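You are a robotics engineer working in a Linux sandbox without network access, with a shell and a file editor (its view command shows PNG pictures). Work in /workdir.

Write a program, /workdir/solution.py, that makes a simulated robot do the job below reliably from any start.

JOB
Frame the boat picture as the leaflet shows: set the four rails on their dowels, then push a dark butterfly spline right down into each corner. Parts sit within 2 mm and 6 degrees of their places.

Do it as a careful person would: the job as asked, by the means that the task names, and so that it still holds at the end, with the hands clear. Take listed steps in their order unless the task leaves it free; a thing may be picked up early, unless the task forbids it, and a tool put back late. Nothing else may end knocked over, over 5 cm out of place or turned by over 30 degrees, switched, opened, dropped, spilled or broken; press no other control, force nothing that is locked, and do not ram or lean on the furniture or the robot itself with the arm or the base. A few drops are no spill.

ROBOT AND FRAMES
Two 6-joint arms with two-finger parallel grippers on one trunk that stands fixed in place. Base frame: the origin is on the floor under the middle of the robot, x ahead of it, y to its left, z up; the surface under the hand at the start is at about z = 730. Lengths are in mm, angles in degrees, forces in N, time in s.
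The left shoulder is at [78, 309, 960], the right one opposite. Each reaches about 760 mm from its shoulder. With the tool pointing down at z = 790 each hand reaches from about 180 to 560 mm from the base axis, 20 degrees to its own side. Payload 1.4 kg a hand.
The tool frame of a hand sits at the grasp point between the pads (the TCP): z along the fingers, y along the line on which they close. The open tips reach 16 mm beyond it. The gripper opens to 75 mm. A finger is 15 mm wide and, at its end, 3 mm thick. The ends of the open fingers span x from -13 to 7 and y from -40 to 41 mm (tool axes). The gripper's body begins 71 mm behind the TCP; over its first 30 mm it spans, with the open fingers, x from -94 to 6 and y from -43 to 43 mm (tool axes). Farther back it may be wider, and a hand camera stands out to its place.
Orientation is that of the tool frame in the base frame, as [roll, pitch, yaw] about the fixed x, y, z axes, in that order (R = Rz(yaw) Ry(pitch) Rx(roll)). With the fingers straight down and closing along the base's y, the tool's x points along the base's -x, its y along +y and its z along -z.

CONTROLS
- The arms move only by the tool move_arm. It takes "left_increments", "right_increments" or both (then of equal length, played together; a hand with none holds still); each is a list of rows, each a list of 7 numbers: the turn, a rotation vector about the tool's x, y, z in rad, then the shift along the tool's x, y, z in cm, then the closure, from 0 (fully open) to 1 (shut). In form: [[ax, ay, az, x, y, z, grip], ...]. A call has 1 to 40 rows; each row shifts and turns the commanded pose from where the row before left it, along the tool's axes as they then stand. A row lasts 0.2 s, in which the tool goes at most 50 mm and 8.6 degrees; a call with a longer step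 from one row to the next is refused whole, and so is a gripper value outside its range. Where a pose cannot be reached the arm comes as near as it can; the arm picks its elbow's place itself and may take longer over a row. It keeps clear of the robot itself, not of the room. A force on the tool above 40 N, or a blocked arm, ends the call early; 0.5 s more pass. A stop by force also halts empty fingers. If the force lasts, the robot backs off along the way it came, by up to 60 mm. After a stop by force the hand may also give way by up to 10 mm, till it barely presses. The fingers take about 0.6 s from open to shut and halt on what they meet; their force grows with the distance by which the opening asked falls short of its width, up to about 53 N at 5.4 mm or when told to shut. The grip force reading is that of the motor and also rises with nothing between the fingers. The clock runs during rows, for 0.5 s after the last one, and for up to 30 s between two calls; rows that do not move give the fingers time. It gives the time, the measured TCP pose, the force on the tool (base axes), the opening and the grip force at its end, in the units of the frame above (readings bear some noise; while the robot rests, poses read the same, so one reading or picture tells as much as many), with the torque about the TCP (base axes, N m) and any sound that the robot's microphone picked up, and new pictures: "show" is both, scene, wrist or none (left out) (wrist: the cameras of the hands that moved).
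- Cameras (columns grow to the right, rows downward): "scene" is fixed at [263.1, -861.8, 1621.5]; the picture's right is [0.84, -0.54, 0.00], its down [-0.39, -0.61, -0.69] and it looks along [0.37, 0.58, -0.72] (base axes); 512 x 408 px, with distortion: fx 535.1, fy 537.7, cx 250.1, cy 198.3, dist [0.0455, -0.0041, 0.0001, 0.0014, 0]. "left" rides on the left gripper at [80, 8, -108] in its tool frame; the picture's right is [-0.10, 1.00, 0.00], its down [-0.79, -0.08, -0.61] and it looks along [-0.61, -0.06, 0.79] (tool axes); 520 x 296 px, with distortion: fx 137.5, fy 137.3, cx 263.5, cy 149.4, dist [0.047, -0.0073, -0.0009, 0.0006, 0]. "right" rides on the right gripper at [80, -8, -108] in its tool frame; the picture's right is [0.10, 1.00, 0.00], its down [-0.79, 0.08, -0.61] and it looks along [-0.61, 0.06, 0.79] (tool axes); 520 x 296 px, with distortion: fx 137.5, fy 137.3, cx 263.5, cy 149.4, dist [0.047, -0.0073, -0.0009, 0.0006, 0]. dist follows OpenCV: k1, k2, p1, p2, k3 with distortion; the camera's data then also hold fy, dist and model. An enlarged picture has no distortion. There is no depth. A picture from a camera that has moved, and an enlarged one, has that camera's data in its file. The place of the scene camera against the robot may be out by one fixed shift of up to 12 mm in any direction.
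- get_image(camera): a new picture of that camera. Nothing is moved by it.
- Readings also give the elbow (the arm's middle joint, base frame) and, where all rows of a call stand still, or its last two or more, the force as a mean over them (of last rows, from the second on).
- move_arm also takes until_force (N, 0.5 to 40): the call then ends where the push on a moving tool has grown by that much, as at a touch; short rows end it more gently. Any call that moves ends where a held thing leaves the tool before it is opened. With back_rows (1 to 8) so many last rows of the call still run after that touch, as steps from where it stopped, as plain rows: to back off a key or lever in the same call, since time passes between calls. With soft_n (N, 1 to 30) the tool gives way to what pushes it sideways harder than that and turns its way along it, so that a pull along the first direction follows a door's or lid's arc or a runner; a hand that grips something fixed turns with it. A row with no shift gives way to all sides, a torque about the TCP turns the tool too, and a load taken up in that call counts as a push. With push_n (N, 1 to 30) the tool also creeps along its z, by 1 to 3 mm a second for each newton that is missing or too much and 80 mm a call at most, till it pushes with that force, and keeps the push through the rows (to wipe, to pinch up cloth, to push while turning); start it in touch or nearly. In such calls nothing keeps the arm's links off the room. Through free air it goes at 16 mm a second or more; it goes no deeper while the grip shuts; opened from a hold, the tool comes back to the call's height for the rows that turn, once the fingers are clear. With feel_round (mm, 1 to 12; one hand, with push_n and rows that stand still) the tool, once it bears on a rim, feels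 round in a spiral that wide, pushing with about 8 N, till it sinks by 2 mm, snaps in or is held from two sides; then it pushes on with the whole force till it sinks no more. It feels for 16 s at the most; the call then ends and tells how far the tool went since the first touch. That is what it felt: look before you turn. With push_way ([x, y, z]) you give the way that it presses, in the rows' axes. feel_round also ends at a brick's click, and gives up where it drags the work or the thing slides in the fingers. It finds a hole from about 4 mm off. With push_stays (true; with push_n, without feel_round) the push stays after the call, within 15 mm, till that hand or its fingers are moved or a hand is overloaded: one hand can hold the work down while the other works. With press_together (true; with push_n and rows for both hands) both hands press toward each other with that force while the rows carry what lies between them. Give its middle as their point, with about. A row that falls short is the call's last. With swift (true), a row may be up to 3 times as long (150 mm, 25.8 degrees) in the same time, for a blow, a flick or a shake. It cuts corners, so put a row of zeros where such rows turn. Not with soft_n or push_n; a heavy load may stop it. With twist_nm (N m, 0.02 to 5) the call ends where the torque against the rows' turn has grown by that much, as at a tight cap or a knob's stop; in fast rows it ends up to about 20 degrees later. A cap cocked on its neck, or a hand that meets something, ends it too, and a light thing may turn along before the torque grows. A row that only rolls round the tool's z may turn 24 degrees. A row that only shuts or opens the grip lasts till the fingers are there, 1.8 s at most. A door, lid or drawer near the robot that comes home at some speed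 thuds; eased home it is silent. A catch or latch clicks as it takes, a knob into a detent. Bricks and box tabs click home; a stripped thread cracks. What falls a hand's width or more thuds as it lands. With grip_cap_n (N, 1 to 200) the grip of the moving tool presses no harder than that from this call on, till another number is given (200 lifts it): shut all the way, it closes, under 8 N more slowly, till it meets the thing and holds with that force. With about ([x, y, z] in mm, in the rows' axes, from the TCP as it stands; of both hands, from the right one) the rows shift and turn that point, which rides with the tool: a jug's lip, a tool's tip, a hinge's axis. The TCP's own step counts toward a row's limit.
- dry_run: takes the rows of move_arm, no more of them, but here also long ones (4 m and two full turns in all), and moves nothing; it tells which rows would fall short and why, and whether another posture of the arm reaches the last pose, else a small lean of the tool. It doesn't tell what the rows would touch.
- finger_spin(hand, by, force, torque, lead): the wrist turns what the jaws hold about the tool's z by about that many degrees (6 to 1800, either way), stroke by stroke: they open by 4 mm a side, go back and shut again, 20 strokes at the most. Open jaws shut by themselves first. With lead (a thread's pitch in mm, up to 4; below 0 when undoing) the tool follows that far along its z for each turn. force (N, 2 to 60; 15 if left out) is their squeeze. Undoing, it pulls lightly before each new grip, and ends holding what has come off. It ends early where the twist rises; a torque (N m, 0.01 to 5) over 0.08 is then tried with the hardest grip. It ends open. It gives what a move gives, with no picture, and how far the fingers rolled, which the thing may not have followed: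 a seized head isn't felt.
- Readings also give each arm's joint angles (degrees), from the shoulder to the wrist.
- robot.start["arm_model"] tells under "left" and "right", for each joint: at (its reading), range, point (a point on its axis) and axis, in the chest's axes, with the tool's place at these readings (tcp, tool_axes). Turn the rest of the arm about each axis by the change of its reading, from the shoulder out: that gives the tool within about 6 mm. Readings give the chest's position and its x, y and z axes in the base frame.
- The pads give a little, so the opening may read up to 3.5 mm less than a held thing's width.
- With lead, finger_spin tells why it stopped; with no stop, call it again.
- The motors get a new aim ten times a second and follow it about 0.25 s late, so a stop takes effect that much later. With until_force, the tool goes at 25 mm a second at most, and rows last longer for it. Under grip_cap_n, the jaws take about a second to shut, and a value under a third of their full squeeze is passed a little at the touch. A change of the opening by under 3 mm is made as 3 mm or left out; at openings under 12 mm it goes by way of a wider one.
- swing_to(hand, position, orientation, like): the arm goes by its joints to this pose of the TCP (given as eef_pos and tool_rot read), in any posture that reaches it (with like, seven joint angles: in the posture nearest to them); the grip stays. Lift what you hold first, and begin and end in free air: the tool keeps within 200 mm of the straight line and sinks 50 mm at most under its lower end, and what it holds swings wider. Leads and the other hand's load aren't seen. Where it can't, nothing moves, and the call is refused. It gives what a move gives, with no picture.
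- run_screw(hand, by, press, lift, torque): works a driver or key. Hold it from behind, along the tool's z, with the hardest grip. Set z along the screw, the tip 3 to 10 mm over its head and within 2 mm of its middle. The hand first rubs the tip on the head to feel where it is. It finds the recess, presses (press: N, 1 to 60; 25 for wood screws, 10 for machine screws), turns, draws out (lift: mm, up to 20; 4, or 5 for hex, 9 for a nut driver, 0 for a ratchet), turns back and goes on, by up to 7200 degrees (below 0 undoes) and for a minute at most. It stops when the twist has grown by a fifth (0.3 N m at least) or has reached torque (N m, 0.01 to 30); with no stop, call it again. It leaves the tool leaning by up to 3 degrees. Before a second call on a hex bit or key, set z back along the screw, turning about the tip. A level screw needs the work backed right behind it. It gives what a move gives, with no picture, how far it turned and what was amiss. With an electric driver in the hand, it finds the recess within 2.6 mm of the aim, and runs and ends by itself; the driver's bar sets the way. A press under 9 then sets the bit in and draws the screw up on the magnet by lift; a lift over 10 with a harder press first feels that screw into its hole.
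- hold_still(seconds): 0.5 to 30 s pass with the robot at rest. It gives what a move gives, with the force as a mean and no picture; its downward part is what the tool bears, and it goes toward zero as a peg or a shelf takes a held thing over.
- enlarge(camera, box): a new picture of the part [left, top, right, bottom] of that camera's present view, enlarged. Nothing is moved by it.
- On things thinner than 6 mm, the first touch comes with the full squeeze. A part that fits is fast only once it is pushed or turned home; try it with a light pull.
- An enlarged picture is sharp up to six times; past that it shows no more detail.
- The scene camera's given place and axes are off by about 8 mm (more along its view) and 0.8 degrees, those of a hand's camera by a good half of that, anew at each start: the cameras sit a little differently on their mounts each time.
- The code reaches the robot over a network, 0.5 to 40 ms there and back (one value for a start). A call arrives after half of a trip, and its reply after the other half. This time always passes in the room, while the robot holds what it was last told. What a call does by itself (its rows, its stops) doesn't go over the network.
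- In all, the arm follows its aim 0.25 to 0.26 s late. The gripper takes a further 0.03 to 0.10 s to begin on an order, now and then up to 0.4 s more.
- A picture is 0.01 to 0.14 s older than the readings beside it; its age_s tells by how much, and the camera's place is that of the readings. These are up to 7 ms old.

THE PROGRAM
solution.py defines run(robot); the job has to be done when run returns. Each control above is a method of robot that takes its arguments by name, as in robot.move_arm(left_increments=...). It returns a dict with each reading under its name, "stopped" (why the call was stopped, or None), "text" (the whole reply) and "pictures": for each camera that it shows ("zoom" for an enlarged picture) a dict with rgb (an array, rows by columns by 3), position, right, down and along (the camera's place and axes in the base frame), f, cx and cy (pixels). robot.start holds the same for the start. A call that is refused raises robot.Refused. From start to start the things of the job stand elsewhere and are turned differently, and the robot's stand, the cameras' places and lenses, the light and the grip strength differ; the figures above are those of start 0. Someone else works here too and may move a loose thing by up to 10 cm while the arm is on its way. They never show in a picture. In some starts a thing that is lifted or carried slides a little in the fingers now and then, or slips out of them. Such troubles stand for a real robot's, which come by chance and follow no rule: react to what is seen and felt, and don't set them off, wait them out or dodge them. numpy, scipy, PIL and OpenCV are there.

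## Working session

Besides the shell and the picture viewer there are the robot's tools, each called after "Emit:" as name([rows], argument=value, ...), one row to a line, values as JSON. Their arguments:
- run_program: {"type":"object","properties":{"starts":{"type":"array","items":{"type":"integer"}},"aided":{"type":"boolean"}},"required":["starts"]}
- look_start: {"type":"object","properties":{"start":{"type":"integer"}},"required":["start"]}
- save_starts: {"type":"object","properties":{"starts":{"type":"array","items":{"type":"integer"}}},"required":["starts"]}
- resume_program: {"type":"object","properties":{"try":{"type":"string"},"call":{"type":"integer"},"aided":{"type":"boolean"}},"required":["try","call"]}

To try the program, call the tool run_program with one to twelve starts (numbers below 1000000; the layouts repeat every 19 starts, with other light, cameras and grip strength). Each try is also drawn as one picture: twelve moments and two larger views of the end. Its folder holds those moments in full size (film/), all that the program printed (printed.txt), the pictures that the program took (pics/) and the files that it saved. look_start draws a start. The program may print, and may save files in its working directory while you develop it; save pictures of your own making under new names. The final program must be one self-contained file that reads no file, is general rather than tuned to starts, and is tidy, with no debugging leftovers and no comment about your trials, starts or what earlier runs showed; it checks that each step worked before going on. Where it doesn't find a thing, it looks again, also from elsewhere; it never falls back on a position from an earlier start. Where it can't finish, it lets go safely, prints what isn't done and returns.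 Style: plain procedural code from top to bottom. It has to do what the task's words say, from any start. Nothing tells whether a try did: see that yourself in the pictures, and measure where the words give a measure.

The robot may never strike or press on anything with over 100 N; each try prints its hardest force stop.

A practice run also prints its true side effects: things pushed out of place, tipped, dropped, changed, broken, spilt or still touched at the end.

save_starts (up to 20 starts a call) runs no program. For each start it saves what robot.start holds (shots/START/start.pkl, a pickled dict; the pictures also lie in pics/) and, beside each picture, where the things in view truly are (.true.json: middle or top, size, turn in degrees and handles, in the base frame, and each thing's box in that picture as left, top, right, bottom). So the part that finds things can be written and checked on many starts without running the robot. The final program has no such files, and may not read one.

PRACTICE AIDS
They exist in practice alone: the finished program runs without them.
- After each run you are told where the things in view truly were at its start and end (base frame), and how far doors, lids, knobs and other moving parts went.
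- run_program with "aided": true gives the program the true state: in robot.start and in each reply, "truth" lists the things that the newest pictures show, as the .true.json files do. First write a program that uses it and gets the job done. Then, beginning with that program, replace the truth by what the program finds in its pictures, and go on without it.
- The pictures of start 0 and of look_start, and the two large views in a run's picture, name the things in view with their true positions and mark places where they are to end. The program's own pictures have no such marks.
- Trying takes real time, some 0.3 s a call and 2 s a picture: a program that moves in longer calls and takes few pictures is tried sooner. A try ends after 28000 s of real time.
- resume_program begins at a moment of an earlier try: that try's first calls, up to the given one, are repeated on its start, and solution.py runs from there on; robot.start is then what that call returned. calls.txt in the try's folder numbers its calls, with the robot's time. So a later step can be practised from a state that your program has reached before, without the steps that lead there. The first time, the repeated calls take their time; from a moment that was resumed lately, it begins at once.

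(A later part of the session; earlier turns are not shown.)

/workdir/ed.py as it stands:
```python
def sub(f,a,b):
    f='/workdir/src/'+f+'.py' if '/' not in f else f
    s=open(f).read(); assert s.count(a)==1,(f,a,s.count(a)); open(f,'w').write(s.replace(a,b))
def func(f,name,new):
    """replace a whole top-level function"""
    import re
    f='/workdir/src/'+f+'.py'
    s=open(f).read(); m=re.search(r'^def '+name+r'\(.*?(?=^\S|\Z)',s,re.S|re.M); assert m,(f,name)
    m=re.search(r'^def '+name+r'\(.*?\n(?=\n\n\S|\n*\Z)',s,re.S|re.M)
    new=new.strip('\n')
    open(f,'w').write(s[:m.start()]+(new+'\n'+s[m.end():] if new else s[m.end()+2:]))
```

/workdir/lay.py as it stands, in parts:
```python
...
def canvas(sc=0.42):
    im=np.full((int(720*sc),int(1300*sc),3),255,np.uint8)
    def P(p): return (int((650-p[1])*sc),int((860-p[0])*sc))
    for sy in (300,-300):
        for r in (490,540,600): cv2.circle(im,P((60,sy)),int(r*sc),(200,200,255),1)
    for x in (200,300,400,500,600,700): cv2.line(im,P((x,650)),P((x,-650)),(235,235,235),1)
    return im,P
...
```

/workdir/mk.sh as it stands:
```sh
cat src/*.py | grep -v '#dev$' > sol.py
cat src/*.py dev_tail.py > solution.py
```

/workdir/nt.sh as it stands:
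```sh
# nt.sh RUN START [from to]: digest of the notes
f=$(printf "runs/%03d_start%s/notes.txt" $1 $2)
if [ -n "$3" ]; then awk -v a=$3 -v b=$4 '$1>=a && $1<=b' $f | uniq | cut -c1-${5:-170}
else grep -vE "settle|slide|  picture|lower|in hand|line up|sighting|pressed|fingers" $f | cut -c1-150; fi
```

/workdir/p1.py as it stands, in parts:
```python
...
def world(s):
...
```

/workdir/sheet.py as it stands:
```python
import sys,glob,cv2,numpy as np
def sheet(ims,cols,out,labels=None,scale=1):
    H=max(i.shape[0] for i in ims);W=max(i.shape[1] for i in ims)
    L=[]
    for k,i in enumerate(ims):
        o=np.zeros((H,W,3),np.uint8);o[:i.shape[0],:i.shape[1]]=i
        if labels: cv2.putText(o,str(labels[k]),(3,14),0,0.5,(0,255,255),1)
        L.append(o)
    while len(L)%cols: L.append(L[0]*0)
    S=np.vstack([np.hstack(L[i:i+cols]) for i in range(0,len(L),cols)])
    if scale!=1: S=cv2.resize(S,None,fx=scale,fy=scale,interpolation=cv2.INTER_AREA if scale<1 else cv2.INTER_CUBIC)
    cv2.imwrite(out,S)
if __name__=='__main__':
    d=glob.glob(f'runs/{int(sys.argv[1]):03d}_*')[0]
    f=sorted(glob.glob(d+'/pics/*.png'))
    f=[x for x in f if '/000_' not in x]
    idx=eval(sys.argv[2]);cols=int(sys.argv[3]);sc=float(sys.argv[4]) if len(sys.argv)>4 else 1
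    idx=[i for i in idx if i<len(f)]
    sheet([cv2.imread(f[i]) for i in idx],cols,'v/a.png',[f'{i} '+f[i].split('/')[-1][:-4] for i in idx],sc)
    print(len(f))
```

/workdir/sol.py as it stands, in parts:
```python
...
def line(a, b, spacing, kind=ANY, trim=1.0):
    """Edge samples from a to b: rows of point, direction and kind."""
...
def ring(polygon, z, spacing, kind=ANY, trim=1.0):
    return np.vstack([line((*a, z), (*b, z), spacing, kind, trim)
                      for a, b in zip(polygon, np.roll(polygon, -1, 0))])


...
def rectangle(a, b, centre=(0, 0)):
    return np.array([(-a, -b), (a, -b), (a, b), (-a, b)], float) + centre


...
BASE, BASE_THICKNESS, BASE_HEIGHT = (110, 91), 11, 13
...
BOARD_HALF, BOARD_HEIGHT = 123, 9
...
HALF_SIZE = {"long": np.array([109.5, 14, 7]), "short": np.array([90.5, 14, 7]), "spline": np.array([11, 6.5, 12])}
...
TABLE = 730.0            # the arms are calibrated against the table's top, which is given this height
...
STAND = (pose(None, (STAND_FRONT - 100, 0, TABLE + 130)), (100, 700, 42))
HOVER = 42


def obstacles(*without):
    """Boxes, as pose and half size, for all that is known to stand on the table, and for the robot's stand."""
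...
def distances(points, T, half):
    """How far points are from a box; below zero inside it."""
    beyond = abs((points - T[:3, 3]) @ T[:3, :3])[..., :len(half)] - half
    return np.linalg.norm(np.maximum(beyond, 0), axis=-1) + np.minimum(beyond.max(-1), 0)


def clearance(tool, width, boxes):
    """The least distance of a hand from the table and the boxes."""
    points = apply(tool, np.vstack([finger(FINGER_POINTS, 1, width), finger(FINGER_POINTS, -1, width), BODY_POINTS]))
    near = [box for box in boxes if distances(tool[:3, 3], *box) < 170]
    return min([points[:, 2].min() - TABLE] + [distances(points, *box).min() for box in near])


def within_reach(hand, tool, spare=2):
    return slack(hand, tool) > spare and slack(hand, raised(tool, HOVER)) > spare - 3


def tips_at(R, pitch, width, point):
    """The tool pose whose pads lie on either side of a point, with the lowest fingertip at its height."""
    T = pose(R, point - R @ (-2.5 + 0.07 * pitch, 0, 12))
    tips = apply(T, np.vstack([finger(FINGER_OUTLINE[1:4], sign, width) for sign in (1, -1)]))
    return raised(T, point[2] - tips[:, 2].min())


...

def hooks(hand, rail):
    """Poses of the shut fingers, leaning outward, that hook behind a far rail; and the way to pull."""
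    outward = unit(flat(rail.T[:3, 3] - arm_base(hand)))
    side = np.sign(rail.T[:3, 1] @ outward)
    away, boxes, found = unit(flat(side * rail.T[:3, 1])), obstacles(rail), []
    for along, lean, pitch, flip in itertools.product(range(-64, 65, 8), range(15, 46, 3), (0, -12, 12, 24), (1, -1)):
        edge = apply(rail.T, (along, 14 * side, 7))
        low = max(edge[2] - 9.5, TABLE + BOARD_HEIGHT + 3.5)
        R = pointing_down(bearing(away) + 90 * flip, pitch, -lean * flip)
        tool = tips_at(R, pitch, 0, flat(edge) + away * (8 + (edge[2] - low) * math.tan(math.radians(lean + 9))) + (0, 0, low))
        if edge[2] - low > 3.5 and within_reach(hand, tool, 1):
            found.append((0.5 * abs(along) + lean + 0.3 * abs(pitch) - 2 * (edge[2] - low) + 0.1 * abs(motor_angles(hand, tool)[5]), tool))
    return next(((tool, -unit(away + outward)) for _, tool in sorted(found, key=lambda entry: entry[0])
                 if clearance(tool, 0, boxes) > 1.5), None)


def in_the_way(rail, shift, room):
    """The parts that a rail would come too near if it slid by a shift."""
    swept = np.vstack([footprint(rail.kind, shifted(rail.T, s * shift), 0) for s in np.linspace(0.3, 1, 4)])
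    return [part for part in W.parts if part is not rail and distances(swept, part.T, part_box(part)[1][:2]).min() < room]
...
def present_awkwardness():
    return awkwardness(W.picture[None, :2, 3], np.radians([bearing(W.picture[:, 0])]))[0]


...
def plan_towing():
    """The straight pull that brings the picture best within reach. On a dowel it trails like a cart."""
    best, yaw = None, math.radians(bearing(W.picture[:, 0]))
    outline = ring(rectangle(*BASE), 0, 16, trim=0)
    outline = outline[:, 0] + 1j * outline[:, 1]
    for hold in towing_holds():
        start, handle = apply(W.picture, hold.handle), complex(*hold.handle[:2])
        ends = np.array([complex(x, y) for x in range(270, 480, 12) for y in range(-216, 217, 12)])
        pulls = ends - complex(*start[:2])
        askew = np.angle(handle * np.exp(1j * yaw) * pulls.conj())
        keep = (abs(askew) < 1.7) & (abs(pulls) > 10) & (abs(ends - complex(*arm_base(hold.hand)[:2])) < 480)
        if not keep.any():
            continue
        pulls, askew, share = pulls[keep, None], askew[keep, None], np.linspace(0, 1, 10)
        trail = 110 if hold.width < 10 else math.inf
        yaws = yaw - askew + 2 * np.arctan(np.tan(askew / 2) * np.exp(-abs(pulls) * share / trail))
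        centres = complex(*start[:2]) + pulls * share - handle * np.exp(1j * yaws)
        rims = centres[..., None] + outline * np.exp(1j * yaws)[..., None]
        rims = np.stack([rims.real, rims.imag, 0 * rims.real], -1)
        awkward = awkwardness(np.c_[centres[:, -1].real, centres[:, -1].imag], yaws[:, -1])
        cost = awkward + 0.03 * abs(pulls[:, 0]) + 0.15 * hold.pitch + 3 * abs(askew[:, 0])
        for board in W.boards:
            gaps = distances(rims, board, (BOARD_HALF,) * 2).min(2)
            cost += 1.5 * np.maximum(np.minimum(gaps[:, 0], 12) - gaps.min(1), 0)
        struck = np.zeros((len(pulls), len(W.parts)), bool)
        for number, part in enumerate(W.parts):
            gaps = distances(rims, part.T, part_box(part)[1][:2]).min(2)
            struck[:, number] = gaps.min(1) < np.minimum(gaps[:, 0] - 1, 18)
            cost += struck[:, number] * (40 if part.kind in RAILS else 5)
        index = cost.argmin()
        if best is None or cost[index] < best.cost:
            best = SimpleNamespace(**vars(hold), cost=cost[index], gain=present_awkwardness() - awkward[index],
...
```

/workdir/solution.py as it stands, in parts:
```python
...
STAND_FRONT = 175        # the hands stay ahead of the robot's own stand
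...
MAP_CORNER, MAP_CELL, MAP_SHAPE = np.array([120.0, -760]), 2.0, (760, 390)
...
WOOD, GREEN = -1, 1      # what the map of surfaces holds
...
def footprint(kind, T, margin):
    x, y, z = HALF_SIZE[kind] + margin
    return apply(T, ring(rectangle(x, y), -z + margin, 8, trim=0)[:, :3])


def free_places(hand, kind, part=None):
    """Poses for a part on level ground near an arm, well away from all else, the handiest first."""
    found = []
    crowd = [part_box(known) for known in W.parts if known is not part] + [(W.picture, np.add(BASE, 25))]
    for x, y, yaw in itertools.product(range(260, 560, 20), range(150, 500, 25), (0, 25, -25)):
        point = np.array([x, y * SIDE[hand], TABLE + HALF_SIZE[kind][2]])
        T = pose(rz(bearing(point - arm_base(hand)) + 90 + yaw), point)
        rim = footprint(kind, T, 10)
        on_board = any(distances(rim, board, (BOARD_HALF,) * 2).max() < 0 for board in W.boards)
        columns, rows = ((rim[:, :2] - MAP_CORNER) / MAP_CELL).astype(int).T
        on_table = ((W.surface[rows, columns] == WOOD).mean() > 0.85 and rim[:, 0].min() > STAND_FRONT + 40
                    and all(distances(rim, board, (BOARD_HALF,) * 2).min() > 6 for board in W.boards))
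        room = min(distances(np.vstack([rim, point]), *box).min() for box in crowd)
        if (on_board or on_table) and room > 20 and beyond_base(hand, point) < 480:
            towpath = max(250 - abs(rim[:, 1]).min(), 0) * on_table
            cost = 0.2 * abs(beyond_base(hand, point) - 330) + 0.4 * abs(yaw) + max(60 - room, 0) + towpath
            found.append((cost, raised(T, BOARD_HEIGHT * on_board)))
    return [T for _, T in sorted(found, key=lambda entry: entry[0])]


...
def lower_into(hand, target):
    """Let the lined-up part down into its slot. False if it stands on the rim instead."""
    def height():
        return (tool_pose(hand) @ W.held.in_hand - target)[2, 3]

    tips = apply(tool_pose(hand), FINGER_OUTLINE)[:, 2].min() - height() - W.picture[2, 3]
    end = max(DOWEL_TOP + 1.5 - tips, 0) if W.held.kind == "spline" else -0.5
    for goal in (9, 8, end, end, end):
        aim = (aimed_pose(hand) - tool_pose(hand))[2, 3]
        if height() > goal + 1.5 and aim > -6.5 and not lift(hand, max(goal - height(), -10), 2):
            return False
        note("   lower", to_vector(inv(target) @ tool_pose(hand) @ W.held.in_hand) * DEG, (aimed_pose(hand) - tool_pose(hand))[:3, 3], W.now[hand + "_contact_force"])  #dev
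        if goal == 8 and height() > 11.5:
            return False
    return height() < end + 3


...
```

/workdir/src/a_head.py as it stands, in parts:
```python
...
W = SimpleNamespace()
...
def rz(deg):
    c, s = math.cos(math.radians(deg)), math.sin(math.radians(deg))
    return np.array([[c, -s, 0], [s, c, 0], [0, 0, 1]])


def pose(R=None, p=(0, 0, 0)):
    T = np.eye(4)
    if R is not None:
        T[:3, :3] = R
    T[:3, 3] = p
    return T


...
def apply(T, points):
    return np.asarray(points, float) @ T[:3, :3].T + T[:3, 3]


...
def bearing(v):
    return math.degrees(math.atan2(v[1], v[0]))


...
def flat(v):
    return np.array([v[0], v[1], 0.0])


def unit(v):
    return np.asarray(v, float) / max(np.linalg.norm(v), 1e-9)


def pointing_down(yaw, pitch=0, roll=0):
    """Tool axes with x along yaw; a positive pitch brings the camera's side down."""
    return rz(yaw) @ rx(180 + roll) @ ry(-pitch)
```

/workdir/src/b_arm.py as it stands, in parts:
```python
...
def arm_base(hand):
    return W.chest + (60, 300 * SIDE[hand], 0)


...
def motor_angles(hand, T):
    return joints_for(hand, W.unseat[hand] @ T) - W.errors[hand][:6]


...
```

```bash
cd /workdir; cat > e10.py <<'E'
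from ed import *
sub('g_plan','trail = 110 if hold.width < 10 else math.inf','trail = TRAIL if hold.width < 10 else math.inf')
sub('g_plan','HOVER = 42\n','HOVER = 42\nTRAIL = 220      # towed by a dowel, the picture swings in behind it like a cart of this length\n')
sub('g_plan','"""The straight pull that brings the picture best within reach. On a dowel it trails like a cart."""','"""The straight pull that brings the picture best within reach."""')
sub('g_plan','cost += 1.5 * np.maximum(np.minimum(gaps[:, 0], 12) - gaps.min(1), 0)','cost += 2.5 * np.maximum(np.minimum(gaps[:, 0], 12) - gaps.min(1), 0)')
func('g_plan','hooks','''def hooks(hand, rail):
    """A pose of the shut fingers, leaning outward, that hooks behind a far rail; and the way to pull.
    A rail that has tipped over a board's edge climbs back only if it is pulled by its upper end."""
    outward = unit(flat(rail.T[:3, 3] - arm_base(hand)))
    side = np.sign(rail.T[:3, 1] @ outward)
    away, boxes, found = unit(flat(side * rail.T[:3, 1])), obstacles(rail), []
    best_place = 72 * np.sign(rail.T[2, 0]) if abs(rail.T[2, 1]) > 0.15 else 0
    for along, lean, pitch, flip in itertools.product(range(-72, 73, 8), range(15, 46, 3), (0, -12, 12, 24), (1, -1)):
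        edge = apply(rail.T, (along, 14 * side, 7))
        low = max(edge[2] - 9.5, TABLE + BOARD_HEIGHT + 3.5)
        behind = 8 + (edge[2] - low) * math.tan(math.radians(lean + 9))
        tool = tips_at(pointing_down(bearing(away) + 90 * flip, pitch, -lean * flip), pitch, 0,
                       flat(edge) + away * behind + (0, 0, low))
        if edge[2] - low > 3.5 and within_reach(hand, tool, 1):
            found.append((0.5 * abs(along - best_place) + lean + 0.3 * abs(pitch) - 2 * (edge[2] - low)
                          + 0.1 * abs(motor_angles(hand, tool)[5]), tool))
    return next(((tool, -unit(away + outward)) for _, tool in sorted(found, key=lambda entry: entry[0])
                 if clearance(tool, 0, boxes) > 1.5), None)
''')
E
python e10.py; sh mk.sh; cat > p2.py <<'E'
from p1 import *
S.ECHO=False
ims=[]
outl=ring(rectangle(*BASE),0,6,trim=0)[:,:3]
for s in range(19):
    world(s); t0=time.time()
    im,P=lay.canvas()
    for b in W.boards: lay.box(im,P,b[:3,3],(246,246),bearing(b[:,0]),(0,150,0))
    for p in W.parts: lay.box(im,P,p.T[:3,3],2*HALF_SIZE[p.kind],bearing(p.T[:,0]),(200,80,0))
    lay.box(im,P,W.picture[:3,3],(220,182),bearing(W.picture[:,0]),(0,180,220))
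    out=[];g0=min(distances(apply(W.picture,outl),b,(123,123)).min() for b in W.boards);gmin=99
    for k in range(9):
        if present_awkwardness()<15: break
        pl=plan_towing()
        if pl is None or pl.gain<6: out.append('stop');break
        if pl.struck:
            out.append('clear '+pl.struck[0].kind);W.parts=[p for p in W.parts if p is not pl.struck[0]];continue
        pull=pl.pull*min(1,(150-2*pl.pitch)/np.linalg.norm(pl.pull)); st=apply(W.picture,pl.handle)
        cv2.line(im,P(st),P(st+pull),(0,0,255) if pl.hand=='left' else (255,0,0),1)
        y0=bearing(W.picture[:,0]);ask=(bearing(pl.handle)+y0-bearing(pull)+180)%360-180
        for f in np.linspace(0,1,12):
            y=y0-ask+2*math.degrees(math.atan(math.tan(math.radians(ask/2))*math.exp(-f*np.linalg.norm(pull)/220)))
            W.picture=pose(rz(y),st+f*pull-rz(y)@pl.handle)
            gmin=min(gmin,*(distances(apply(W.picture,outl),b,(123,123)).min() for b in W.boards))
        out.append((pl.hand[0],pl.pitch,round(np.linalg.norm(pull)),round(ask)))
        lay.box(im,P,W.picture[:3,3],(220,182),y,(0,0,0))
    print(s,out,'awk',round(present_awkwardness()),'gap0',round(g0),'min',round(gmin),W.picture[:2,3].round(),round(bearing(W.picture[:,0])),round(time.time()-t0,1),flush=True); ims.append(im)
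sheet(ims,4,'v/a.png',list(range(19)),0.8)
E
python p2.py
```

```text
0 [('r', 12, 126, 11), ('r', 0, 134, 35)] awk 7 gap0 52 min 36 [369. -48.] 174 1.6
1 [('l', 6, 138, 28), ('l', 0, 89, -79)] awk -14 gap0 65 min 29 [371.  39.] 95 1.6
2 [('l', 36, 78, -87), ('l', 36, 78, 67), ('l', 24, 102, 50), ('l', 0, 150, 33), ('r', 0, 34, 14)] awk 3 gap0 53 min 14 [380.  29.] -117 3.4
3 ['clear spline', ('l', 0, 150, 56), ('l', 0, 57, 34)] awk 7 gap0 64 min 6 [386.  68.] -134 2.3
4 [('l', 6, 138, -74), ('l', 0, 147, -44)] awk 1 gap0 64 min 21 [387.  31.] 60 2.0
5 [('r', 0, 146, 28)] awk -10 gap0 36 min 11 [381. -15.] -103 0.8
6 [('l', 6, 138, 16), ('l', 0, 98, -67)] awk -19 gap0 54 min 31 [374.  37.] 94 1.6
7 [('l', 0, 150, 6), ('r', 0, 13, 47)] awk 9 gap0 54 min 14 [374.  31.] -170 1.4
8 [('r', 30, 90, 95), ('r', 12, 126, 69), ('l', 0, 111, -11)] awk -15 gap0 35 min 27 [376.  41.] -84 2.9
9 [('l', 12, 126, -3), ('l', 0, 126, -2)] awk 5 gap0 45 min 34 [368.  -8.] -3 2.0
10 [('r', 18, 114, 96), ('r', 0, 142, 82)] awk -14 gap0 34 min 13 [369.  19.] 92 1.7
11 [('l', 12, 126, -47), ('l', 6, 138, 59), ('l', 0, 45, 18)] awk 7 gap0 45 min 11 [372.  34.] 8 2.9
12 ['clear spline', ('r', 12, 126, 42), ('l', 0, 140, -1)] awk 4 gap0 30 min 30 [367.  19.] -178 3.0
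13 [('r', 6, 138, 38), ('l', 0, 79, -40)] awk 5 gap0 27 min 26 [368.  22.] 4 1.7
14 [('l', 12, 126, -56), ('l', 0, 146, -38)] awk 3 gap0 49 min 28 [387.  38.] -123 2.1
15 [('l', 36, 78, -86), ('l', 18, 114, -67), ('l', 0, 147, -43)] awk -13 gap0 61 min 7 [378.  20.] 99 2.8
16 [('l', 18, 114, -15), ('l', 0, 144, -13)] awk 4 gap0 44 min 36 [380. -33.] -4 2.0
17 [('l', 6, 138, 41), ('l', 0, 67, 23)] awk 2 gap0 27 min 12 [374.  30.] -174 1.8
18 [('l', 36, 78, -46), ('l', 18, 114, -30), ('r', 0, 150, 74)] awk 14 gap0 65 min 12 [409. -24.] -95 2.3
```

```bash
cd /workdir; cat > e11.py <<'E'
from ed import *
sub('g_plan','range(150, 500, 25)','range(150, 450, 25)')
sub('g_plan','''        columns, rows = ((rim[:, :2] - MAP_CORNER) / MAP_CELL).astype(int).T
        on_table = ((W.surface[rows, columns] == WOOD).mean() > 0.85 and rim[:, 0].min() > STAND_FRONT + 40''',
'''        columns, rows = ((footprint(kind, T, 40)[:, :2] - MAP_CORNER) / MAP_CELL).astype(int).T
        on_table = ((W.surface[rows, columns] != 0).mean() > 0.9 and rim[:, 0].min() > STAND_FRONT + 40''')
sub('h_do','return height() < end + 3','return height() < max(end + 3, 6)')
E
python e11.py; sh mk.sh; cp solution.py ver/015.py
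```

```text
(no output)
```

Emit:
run_program(starts=[40,41,45,49,39,35])

```text
start 40: the program ran to its end; ended at 1043 s after 874 calls; force stops 0; side effects: none; picture: runs/015_start40/film.png
truly, at the start (base frame, mm): boat picture middle [714.0, 91.0, 744.0], turned -84.0 degrees; long rail middle [694.0, 408.0, 745.0], turned 75.0 degrees; short rail middle [569.0, 379.0, 746.0], turned -95.0 degrees; butterfly spline middle [499.0, 419.0, 751.0], turned -88.0 degrees; butterfly spline middle [481.0, 302.0, 751.0], turned -62.0 degrees; long rail middle [647.0, -263.0, 746.0], turned -64.0 degrees; short rail middle [548.0, -194.0, 746.0], turned -88.0 degrees; butterfly spline middle [463.0, -168.0, 751.0], turned -51.0 degrees; butterfly spline middle [465.0, -217.0, 751.0], turned -75.0 degrees; left rail board middle [566.0, 389.0, 734.0], turned -98.0 degrees; right rail board middle [560.0, -216.0, 734.0], turned -93.0 degrees
truly, at the end (base frame, mm): boat picture middle [379.0, 35.0, 744.0], turned -114.0 degrees; long rail middle [309.0, 66.0, 751.0], turned -114.0 degrees; short rail middle [419.0, 122.0, 751.0], turned 156.0 degrees; butterfly spline middle [350.0, 150.0, 756.0], turned -160.0 degrees; butterfly spline middle [486.0, 89.0, 756.0], turned -69.0 degrees; long rail middle [450.0, 3.0, 751.0], turned 66.0 degrees; short rail middle [340.0, -53.0, 751.0], turned -24.0 degrees; butterfly spline middle [274.0, -20.0, 756.0], turned -69.0 degrees; butterfly spline middle [409.0, -81.0, 756.0], turned 21.0 degrees; left rail board middle [565.0, 389.0, 734.0], turned -98.0 degrees; right rail board middle [560.0, -216.0, 734.0], turned -93.0 degrees
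The picture is framed.
calls 875 cpu 54 t 1042.8

start 41: the program ran to its end; ended at 1009 s after 913 calls; force stops 0; side effects: none; picture: runs/015_start41/film.png
truly, at the start (base frame, mm): boat picture middle [535.0, 149.0, 744.0], turned -101.0 degrees; long rail middle [659.0, 471.0, 744.0], turned -131.0 degrees; short rail middle [512.0, 447.0, 746.0], turned 77.0 degrees; butterfly spline middle [454.0, 484.0, 751.0], turned -85.0 degrees; butterfly spline middle [414.0, 396.0, 751.0], turned -91.0 degrees; long rail middle [618.0, -203.0, 746.0], turned 75.0 degrees; short rail middle [548.0, -174.0, 746.0], turned 78.0 degrees; butterfly spline middle [409.0, -4.0, 742.0], turned -44.0 degrees; butterfly spline middle [468.0, -183.0, 751.0], turned -20.0 degrees; left rail board middle [522.0, 457.0, 734.0], turned -95.0 degrees; right rail board middle [541.0, -182.0, 734.0], turned -105.0 degrees
truly, at the end (base frame, mm): boat picture middle [376.0, 37.0, 744.0], turned -115.0 degrees; long rail middle [306.0, 69.0, 751.0], turned -115.0 degrees; short rail middle [416.0, 124.0, 751.0], turned 155.0 degrees; butterfly spline middle [348.0, 153.0, 756.0], turned -160.0 degrees; butterfly spline middle [482.0, 90.0, 756.0], turned -70.0 degrees; long rail middle [445.0, 4.0, 751.0], turned 65.0 degrees; short rail middle [334.0, -50.0, 751.0], turned -25.0 degrees; butterfly spline middle [268.0, -17.0, 756.0], turned -70.0 degrees; butterfly spline middle [403.0, -79.0, 756.0], turned 20.0 degrees; left rail board middle [522.0, 457.0, 734.0], turned -95.0 degrees; right rail board middle [541.0, -182.0, 734.0], turned -105.0 degrees
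The picture is framed.
calls 914 cpu 59 t 1009.1

start 45: the program ran to its end; ended at 1119 s after 759 calls; force stops 17, the hardest at 40 N; side effects: none; picture: runs/015_start45/film.png
truly, at the start (base frame, mm): boat picture middle [501.0, 116.0, 744.0], turned -165.0 degrees; long rail middle [604.0, 444.0, 746.0], turned 82.0 degrees; short rail middle [534.0, 393.0, 746.0], turned -77.0 degrees; butterfly spline middle [455.0, 410.0, 751.0], turned -70.0 degrees; butterfly spline middle [455.0, 315.0, 751.0], turned -141.0 degrees; long rail middle [628.0, -190.0, 746.0], turned 90.0 degrees; short rail middle [558.0, -202.0, 746.0], turned -82.0 degrees; butterfly spline middle [409.0, -91.0, 736.0], turned -93.0 degrees; butterfly spline middle [479.0, -185.0, 751.0], turned 179.0 degrees; right rail board middle [548.0, -190.0, 734.0], turned -90.0 degrees; left rail board middle [528.0, 402.0, 734.0], turned -80.0 degrees
truly, at the end (base frame, mm): boat picture middle [383.0, 38.0, 744.0], turned -175.0 degrees; long rail middle [376.0, 115.0, 751.0], turned -175.0 degrees; short rail middle [534.0, 393.0, 746.0], turned -77.0 degrees; butterfly spline middle [380.0, 420.0, 742.0], turned -160.0 degrees; butterfly spline middle [455.0, 315.0, 751.0], turned -141.0 degrees; long rail middle [628.0, -190.0, 746.0], turned 90.0 degrees; short rail middle [558.0, -202.0, 746.0], turned -82.0 degrees; butterfly spline middle [409.0, -91.0, 736.0], turned -93.0 degrees; butterfly spline middle [479.0, -185.0, 751.0], turned 179.0 degrees; left rail board middle [528.0, 402.0, 734.0], turned -80.0 degrees; right rail board middle [548.0, -190.0, 734.0], turned -90.0 degrees
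Not in place: 1 long rail(s), 2 short rail(s), 4 spline(s).
calls 760 cpu 175 t 1119.2

start 49: the program ran to its end; ended at 1400 s after 1190 calls; force stops 0; side effects: none; picture: runs/015_start49/film.png
truly, at the start (base frame, mm): boat picture middle [630.0, 65.0, 744.0], turned 17.0 degrees; long rail middle [668.0, 417.0, 745.0], turned -64.0 degrees; short rail middle [535.0, 384.0, 746.0], turned -96.0 degrees; butterfly spline middle [464.0, 464.0, 751.0], turned 63.0 degrees; butterfly spline middle [445.0, 296.0, 751.0], turned 15.0 degrees; long rail middle [615.0, -239.0, 746.0], turned 77.0 degrees; short rail middle [531.0, -260.0, 746.0], turned 71.0 degrees; butterfly spline middle [416.0, -68.0, 741.0], turned -111.0 degrees; butterfly spline middle [464.0, -226.0, 751.0], turned -18.0 degrees; right rail board middle [537.0, -222.0, 734.0], turned -103.0 degrees; left rail board middle [531.0, 394.0, 734.0], turned -99.0 degrees
truly, at the end (base frame, mm): boat picture middle [334.0, 132.0, 744.0], turned 11.0 degrees; long rail middle [319.0, 207.0, 751.0], turned -169.0 degrees; short rail middle [428.0, 150.0, 751.0], turned 101.0 degrees; butterfly spline middle [410.0, 222.0, 756.0], turned 146.0 degrees; butterfly spline middle [352.0, 284.0, 736.0], turned -113.0 degrees; long rail middle [349.0, 56.0, 751.0], turned 11.0 degrees; short rail middle [240.0, 113.0, 751.0], turned -78.0 degrees; butterfly spline middle [228.0, 186.0, 756.0], turned 57.0 degrees; butterfly spline middle [258.0, 41.0, 756.0], turned -34.0 degrees; left rail board middle [503.0, 387.0, 734.0], turned -98.0 degrees; right rail board middle [537.0, -222.0, 734.0], turned -103.0 degrees
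Not in place: 1 spline(s).
calls 1191 cpu 130 t 1399.6

start 39: the program ran to its end; ended at 1554 s after 1051 calls; force stops 28, the hardest at 74 N; side effects: none; picture: runs/015_start39/film.png
truly, at the start (base frame, mm): boat picture middle [552.0, 42.0, 744.0], turned 86.0 degrees; long rail middle [665.0, 442.0, 744.0], turned -59.0 degrees; short rail middle [538.0, 368.0, 746.0], turned -86.0 degrees; butterfly spline middle [463.0, 397.0, 751.0], turned -79.0 degrees; butterfly spline middle [415.0, 333.0, 751.0], turned 113.0 degrees; long rail middle [661.0, -296.0, 744.0], turned 103.0 degrees; short rail middle [518.0, -257.0, 746.0], turned -92.0 degrees; butterfly spline middle [440.0, -154.0, 751.0], turned 65.0 degrees; butterfly spline middle [447.0, -318.0, 751.0], turned -171.0 degrees; left rail board middle [533.0, 378.0, 734.0], turned -89.0 degrees; right rail board middle [530.0, -264.0, 734.0], turned -89.0 degrees
truly, at the end (base frame, mm): boat picture middle [398.0, -12.0, 744.0], turned 97.0 degrees; long rail middle [475.0, -3.0, 751.0], turned 96.0 degrees; short rail middle [400.0, 318.0, 745.0], turned -138.0 degrees; butterfly spline middle [390.0, 434.0, 736.0], turned -99.0 degrees; butterfly spline middle [322.0, 407.0, 736.0], turned 107.0 degrees; long rail middle [321.0, -20.0, 751.0], turned -83.0 degrees; short rail middle [515.0, -258.0, 746.0], turned -92.0 degrees; butterfly spline middle [437.0, -155.0, 751.0], turned 66.0 degrees; butterfly spline middle [433.0, -253.0, 751.0], turned -169.0 degrees; left rail board middle [530.0, 377.0, 734.0], turned -89.0 degrees; right rail board middle [528.0, -265.0, 734.0], turned -89.0 degrees
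Not in place: 2 short rail(s), 4 spline(s).
calls 1052 cpu 133 t 1554.3

start 35: the program ran to its end; ended at 1100 s after 958 calls; force stops 2, the hardest at 40 N; side effects: none; picture: runs/015_start35/film.png
truly, at the start (base frame, mm): boat picture middle [625.0, 35.0, 744.0], turned -16.0 degrees; long rail middle [648.0, 341.0, 746.0], turned 76.0 degrees; short rail middle [587.0, 305.0, 746.0], turned -96.0 degrees; butterfly spline middle [451.0, 399.0, 741.0], turned -88.0 degrees; butterfly spline middle [483.0, 241.0, 751.0], turned 77.0 degrees; long rail middle [678.0, -290.0, 746.0], turned 90.0 degrees; short rail middle [554.0, -227.0, 746.0], turned -19.0 degrees; butterfly spline middle [372.0, -156.0, 742.0], turned 86.0 degrees; butterfly spline middle [528.0, -310.0, 751.0], turned -5.0 degrees; right rail board middle [598.0, -290.0, 734.0], turned -90.0 degrees; left rail board middle [583.0, 315.0, 734.0], turned -99.0 degrees
truly, at the end (base frame, mm): boat picture middle [374.0, 28.0, 744.0], turned 7.0 degrees; long rail middle [364.0, 104.0, 751.0], turned -173.0 degrees; short rail middle [469.0, 40.0, 751.0], turned 97.0 degrees; butterfly spline middle [272.0, 90.0, 756.0], turned -128.0 degrees; butterfly spline middle [457.0, 113.0, 756.0], turned 142.0 degrees; long rail middle [384.0, -49.0, 751.0], turned 7.0 degrees; short rail middle [278.0, 16.0, 751.0], turned -83.0 degrees; butterfly spline middle [475.0, -34.0, 756.0], turned 53.0 degrees; butterfly spline middle [291.0, -58.0, 756.0], turned -38.0 degrees; left rail board middle [583.0, 315.0, 734.0], turned -99.0 degrees; right rail board middle [598.0, -290.0, 734.0], turned -90.0 degrees
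The picture is framed.
calls 959 cpu 94 t 1099.7
```

```bash
cd /workdir; sh nt.sh 15 45 | cut -c1-140 | head -70
```

```text
84   refit spline None
86   refit spline None
90   refit spline [0.99, 131, [466.5, 359.3, 748.7], [3.3, -1.9, 1.7, 0.5, 0.1, 112.6]]
92   refit spline [0.95, 207, [439.5, 322.6, 748.8], [-1.3, -2.1, 1.8, 0.6, -0.6, 39.8]]
95   refit spline [0.94, 203, [398.4, -90.6, 735.4], [1.1, -13.6, -11.6, 69.2, 66.7, 69.4]]
97   refit spline [0.89, 145, [398.9, -88.2, 736.9], [5.3, 3.0, -10.1, -69.3, 70.1, -70.3]]
97 survey [['spline', 470.0, -183.0, 747.0, 0], ['spline', 399.0, -88.0, 737.0, 0.89], ['short', 552.0, -199.0, 747.0, 0.97], ['long', 626.0
97 tow left 0 20.97 151.08 [-136.2, -38.8, 0.0] [-96.0, -33.0, 4.2] 0 [361.3, 68.37, 6.95, 15.73]
110   shut 5.4 6 [0.5, -0.8, 0.6] [-1.6, 1.2, 2.8]
125 tow right 12 15.3 62.89 [-20.5, -72.7, 0.0] [52.0, -77.0, 4.2] 0 [367.06, 47.83, 5.34, 7.43]
135   shut 5.1 6 [0.6, 0.7, 0.5] [-7.4, -6.6, 1.3]
146 tow left 0 11.86 10.45 [8.7, -16.6, 0.0] [96.0, 33.0, 4.2] 0 [370.6, 39.84, 6.82, 6.43]
156   shut 5.4 6 [-1.2, -0.4, -1.6] [5.1, -2.9, 2.3]
185   refit long [0.98, 299, [592.4, 452.7, 742.4], [1.3, 3.1, 1.2, -13.6, -0.5, 0.0]]
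185 rake [592.4, 452.7, 742.4] 15.0 22.0 [-1.0, -0.1, -0.0] 1
188   refit short [1.0, 208, [518.6, 404.8, 741.9], [2.5, 0.3, -1.3, 0.6, 0.1, 0.3]]
191   refit long [0.97, 299, [594.1, 450.4, 743.6], [2.0, 1.9, 1.2, -0.3, 0.0, -0.1]]
191 pick left long [594.1, 450.4, 743.6] 17.0 44.0 [-38.5, -0.0, -12.7, -0.0, -31.8, 0.0]
193 STOPPED stopped in row 20 (left hand): the force on the tool passed its limit at 40 N (the readings are from after the stop); the comman
193 HALTED []
198   refit long [0.97, 331, [594.5, 449.5, 744.1], [0.8, 0.5, 0.4, -0.2, -0.0, -0.1]]
198 pick left long [594.5, 449.5, 744.1] 2.4 44.0 [9.5, -0.0, -12.7, -0.0, 0.0, -0.0]
200 STOPPED stopped in row 9 (left hand): the force on the tool passed its limit at 40 N (the readings are from after the stop); the command
200 HALTED []
201 STOPPED stopped (left hand): the force on the tool passed its limit at 40 N (the readings are from after the stop); the commanded pose i
202 STOPPED stopped (left hand): the force on the tool passed its limit at 40 N (the readings are from after the stop); the commanded pose i
203 STOPPED stopped in row 3 (left hand): the force on the tool passed its limit at 40 N (the readings are from after the stop); the command
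203 HALTED []
206 STOPPED stopped in row 3 (left hand): the force on the tool passed its limit at 40 N (the readings are from after the stop); the command
206 HALTED []
211   refit long [0.74, 288, [599.4, 454.2, 743.0], [-5.3, 4.3, -1.1, -0.3, -0.2, 0.5]]
211 rake [599.4, 454.2, 743.0] 18.0 22.0 [-1.0, -0.1, -0.0] 1
214   refit short [0.99, 230, [519.0, 398.0, 743.4], [-6.7, 1.2, 1.5, 0.2, -0.3, -0.4]]
217   refit long [0.44, 153, [593.4, 455.0, 738.8], [-0.1, -6.1, -4.2, 1.8, 0.6, -0.3]]
220   refit long [0.44, 163, [604.7, 460.9, 740.7], [-7.3, 4.5, -2.3, 7.2, -1.1, -0.2]]
224   refit spline [0.99, 212, [468.2, 366.7, 747.7], [6.2, -4.4, -1.0, 1.1, -0.2, 0.6]]
224 pick left spline [468.2, 366.7, 747.7] 0.0 38.0 [0.0, -2.5, -16.0, -0.0, -0.0, -90.0]
227   refit spline [0.94, 231, [465.5, 363.0, 747.3], [-2.3, 3.9, -0.4, 0.4, -0.6, -0.4]]
234   shut 21.1 22.0 [-0.2, 0.1, -0.8] [4.7, 0.3, 1.6]
240 set down [360.0, 425.0, 742.3] 1.77
252   refit long [0.42, 131, [591.0, 451.4, 747.2], [4.3, -2.5, 2.8, 0.4, -0.9, -0.4]]
255   refit long [0.67, 260, [599.8, 458.3, 745.7], [-3.6, 5.5, 1.4, -12.3, 1.9, 1.3]]
260   refit long [0.91, 305, [593.6, 451.4, 741.9], [1.0, 0.2, -2.3, -0.9, 0.5, 0.3]]
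260 rake [593.6, 451.4, 741.9] 15.0 22.0 [-1.0, -0.1, -0.0] 1
263   refit short [1.0, 227, [518.6, 397.7, 743.4], [-0.2, 0.4, -0.1, 0.3, 0.0, 0.2]]
266   refit long [0.96, 321, [593.2, 452.9, 743.1], [-1.4, -0.6, 1.2, -0.4, 0.1, 0.0]]
269   refit long [0.92, 311, [594.0, 453.3, 743.3], [-0.5, 0.8, 0.2, -0.4, -0.1, 0.0]]
269 rake [594.0, 453.3, 743.3] 15.0 22.0 [-1.0, -0.1, -0.0] 1
272   refit short [1.0, 227, [518.6, 397.9, 743.1], [0.2, -0.0, -0.2, 0.1, 0.0, -0.0]]
275   refit long [0.94, 313, [596.3, 451.4, 744.6], [1.6, 2.5, 1.2, -0.0, 0.1, -0.1]]
275 pick left long [596.3, 451.4, 744.6] 4.0 44.0 [-1.4, 0.0, -12.0, 0.0, 0.0, -0.0]
279   refit long [1.0, 263, [603.3, 453.0, 743.1], [-2.4, 6.7, -1.4, -0.0, -0.2, -0.1]]
280 STOPPED stopped in row 5 (left hand): the force on the tool passed its limit at 40 N (the readings are from after the stop); the command
280 HALTED []
284 STOPPED stopped in row 6 (left hand): the force on the tool passed its limit at 40 N (the readings are from after the stop); the command
284 HALTED []
289   refit long [0.91, 310, [602.5, 451.9, 744.2], [1.2, -0.7, 1.1, -0.6, 0.1, 0.3]]
289 pick left long [602.5, 451.9, 744.2] 6.4 44.0 [10.6, 0.0, -12.0, 0.0, 0.0, -0.0]
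291 STOPPED stopped in row 6 (left hand): the force on the tool passed its limit at 40 N (the readings are from after the stop); the command
291 HALTED []
293 STOPPED stopped (left hand): the force on the tool passed its limit at 40 N (the readings are from after the stop); the commanded pose i
296   refit long [0.9, 311, [600.0, 452.0, 744.7], [0.1, -2.5, 0.5, -0.4, 0.1, -0.1]]
296 pick left long [600.0, 452.0, 744.7] 10.22 44.0 [9.4, 0.6, -13.3, 0.4, -4.7, 179.9]
300   refit long [1.0, 252, [600.6, 453.6, 742.5], [-1.6, 0.5, -2.2, -0.4, -0.3, -0.1]]
309   refit long [0.86, 252, [628.9, -187.7, 732.7], [6.1, 1.8, -5.1, 1.4, -3.3, -0.3]]
312   refit long [0.98, 274, [622.6, -185.4, 745.0], [-2.3, -2.5, 13.5, -16.2, -0.3, -0.1]]
312 rake [622.6, -185.4, 745.0] 21.0 23.2 [-1.0, -0.1, -0.0] 3
314   refit spline [0.77, 102, [401.2, -87.3, 735.5], [-0.9, 1.4, 2.2, -1.1, 4.6, -177.3]]
316   refit spline [0.75, 159, [401.6, -89.0, 736.8], [1.7, 1.4, 3.1, -0.6, -0.2, -0.1]]
319   refit long [0.99, 289, [622.6, -185.7, 745.3], [0.3, -0.0, 0.4, -0.0, 0.0, 0.1]]
```

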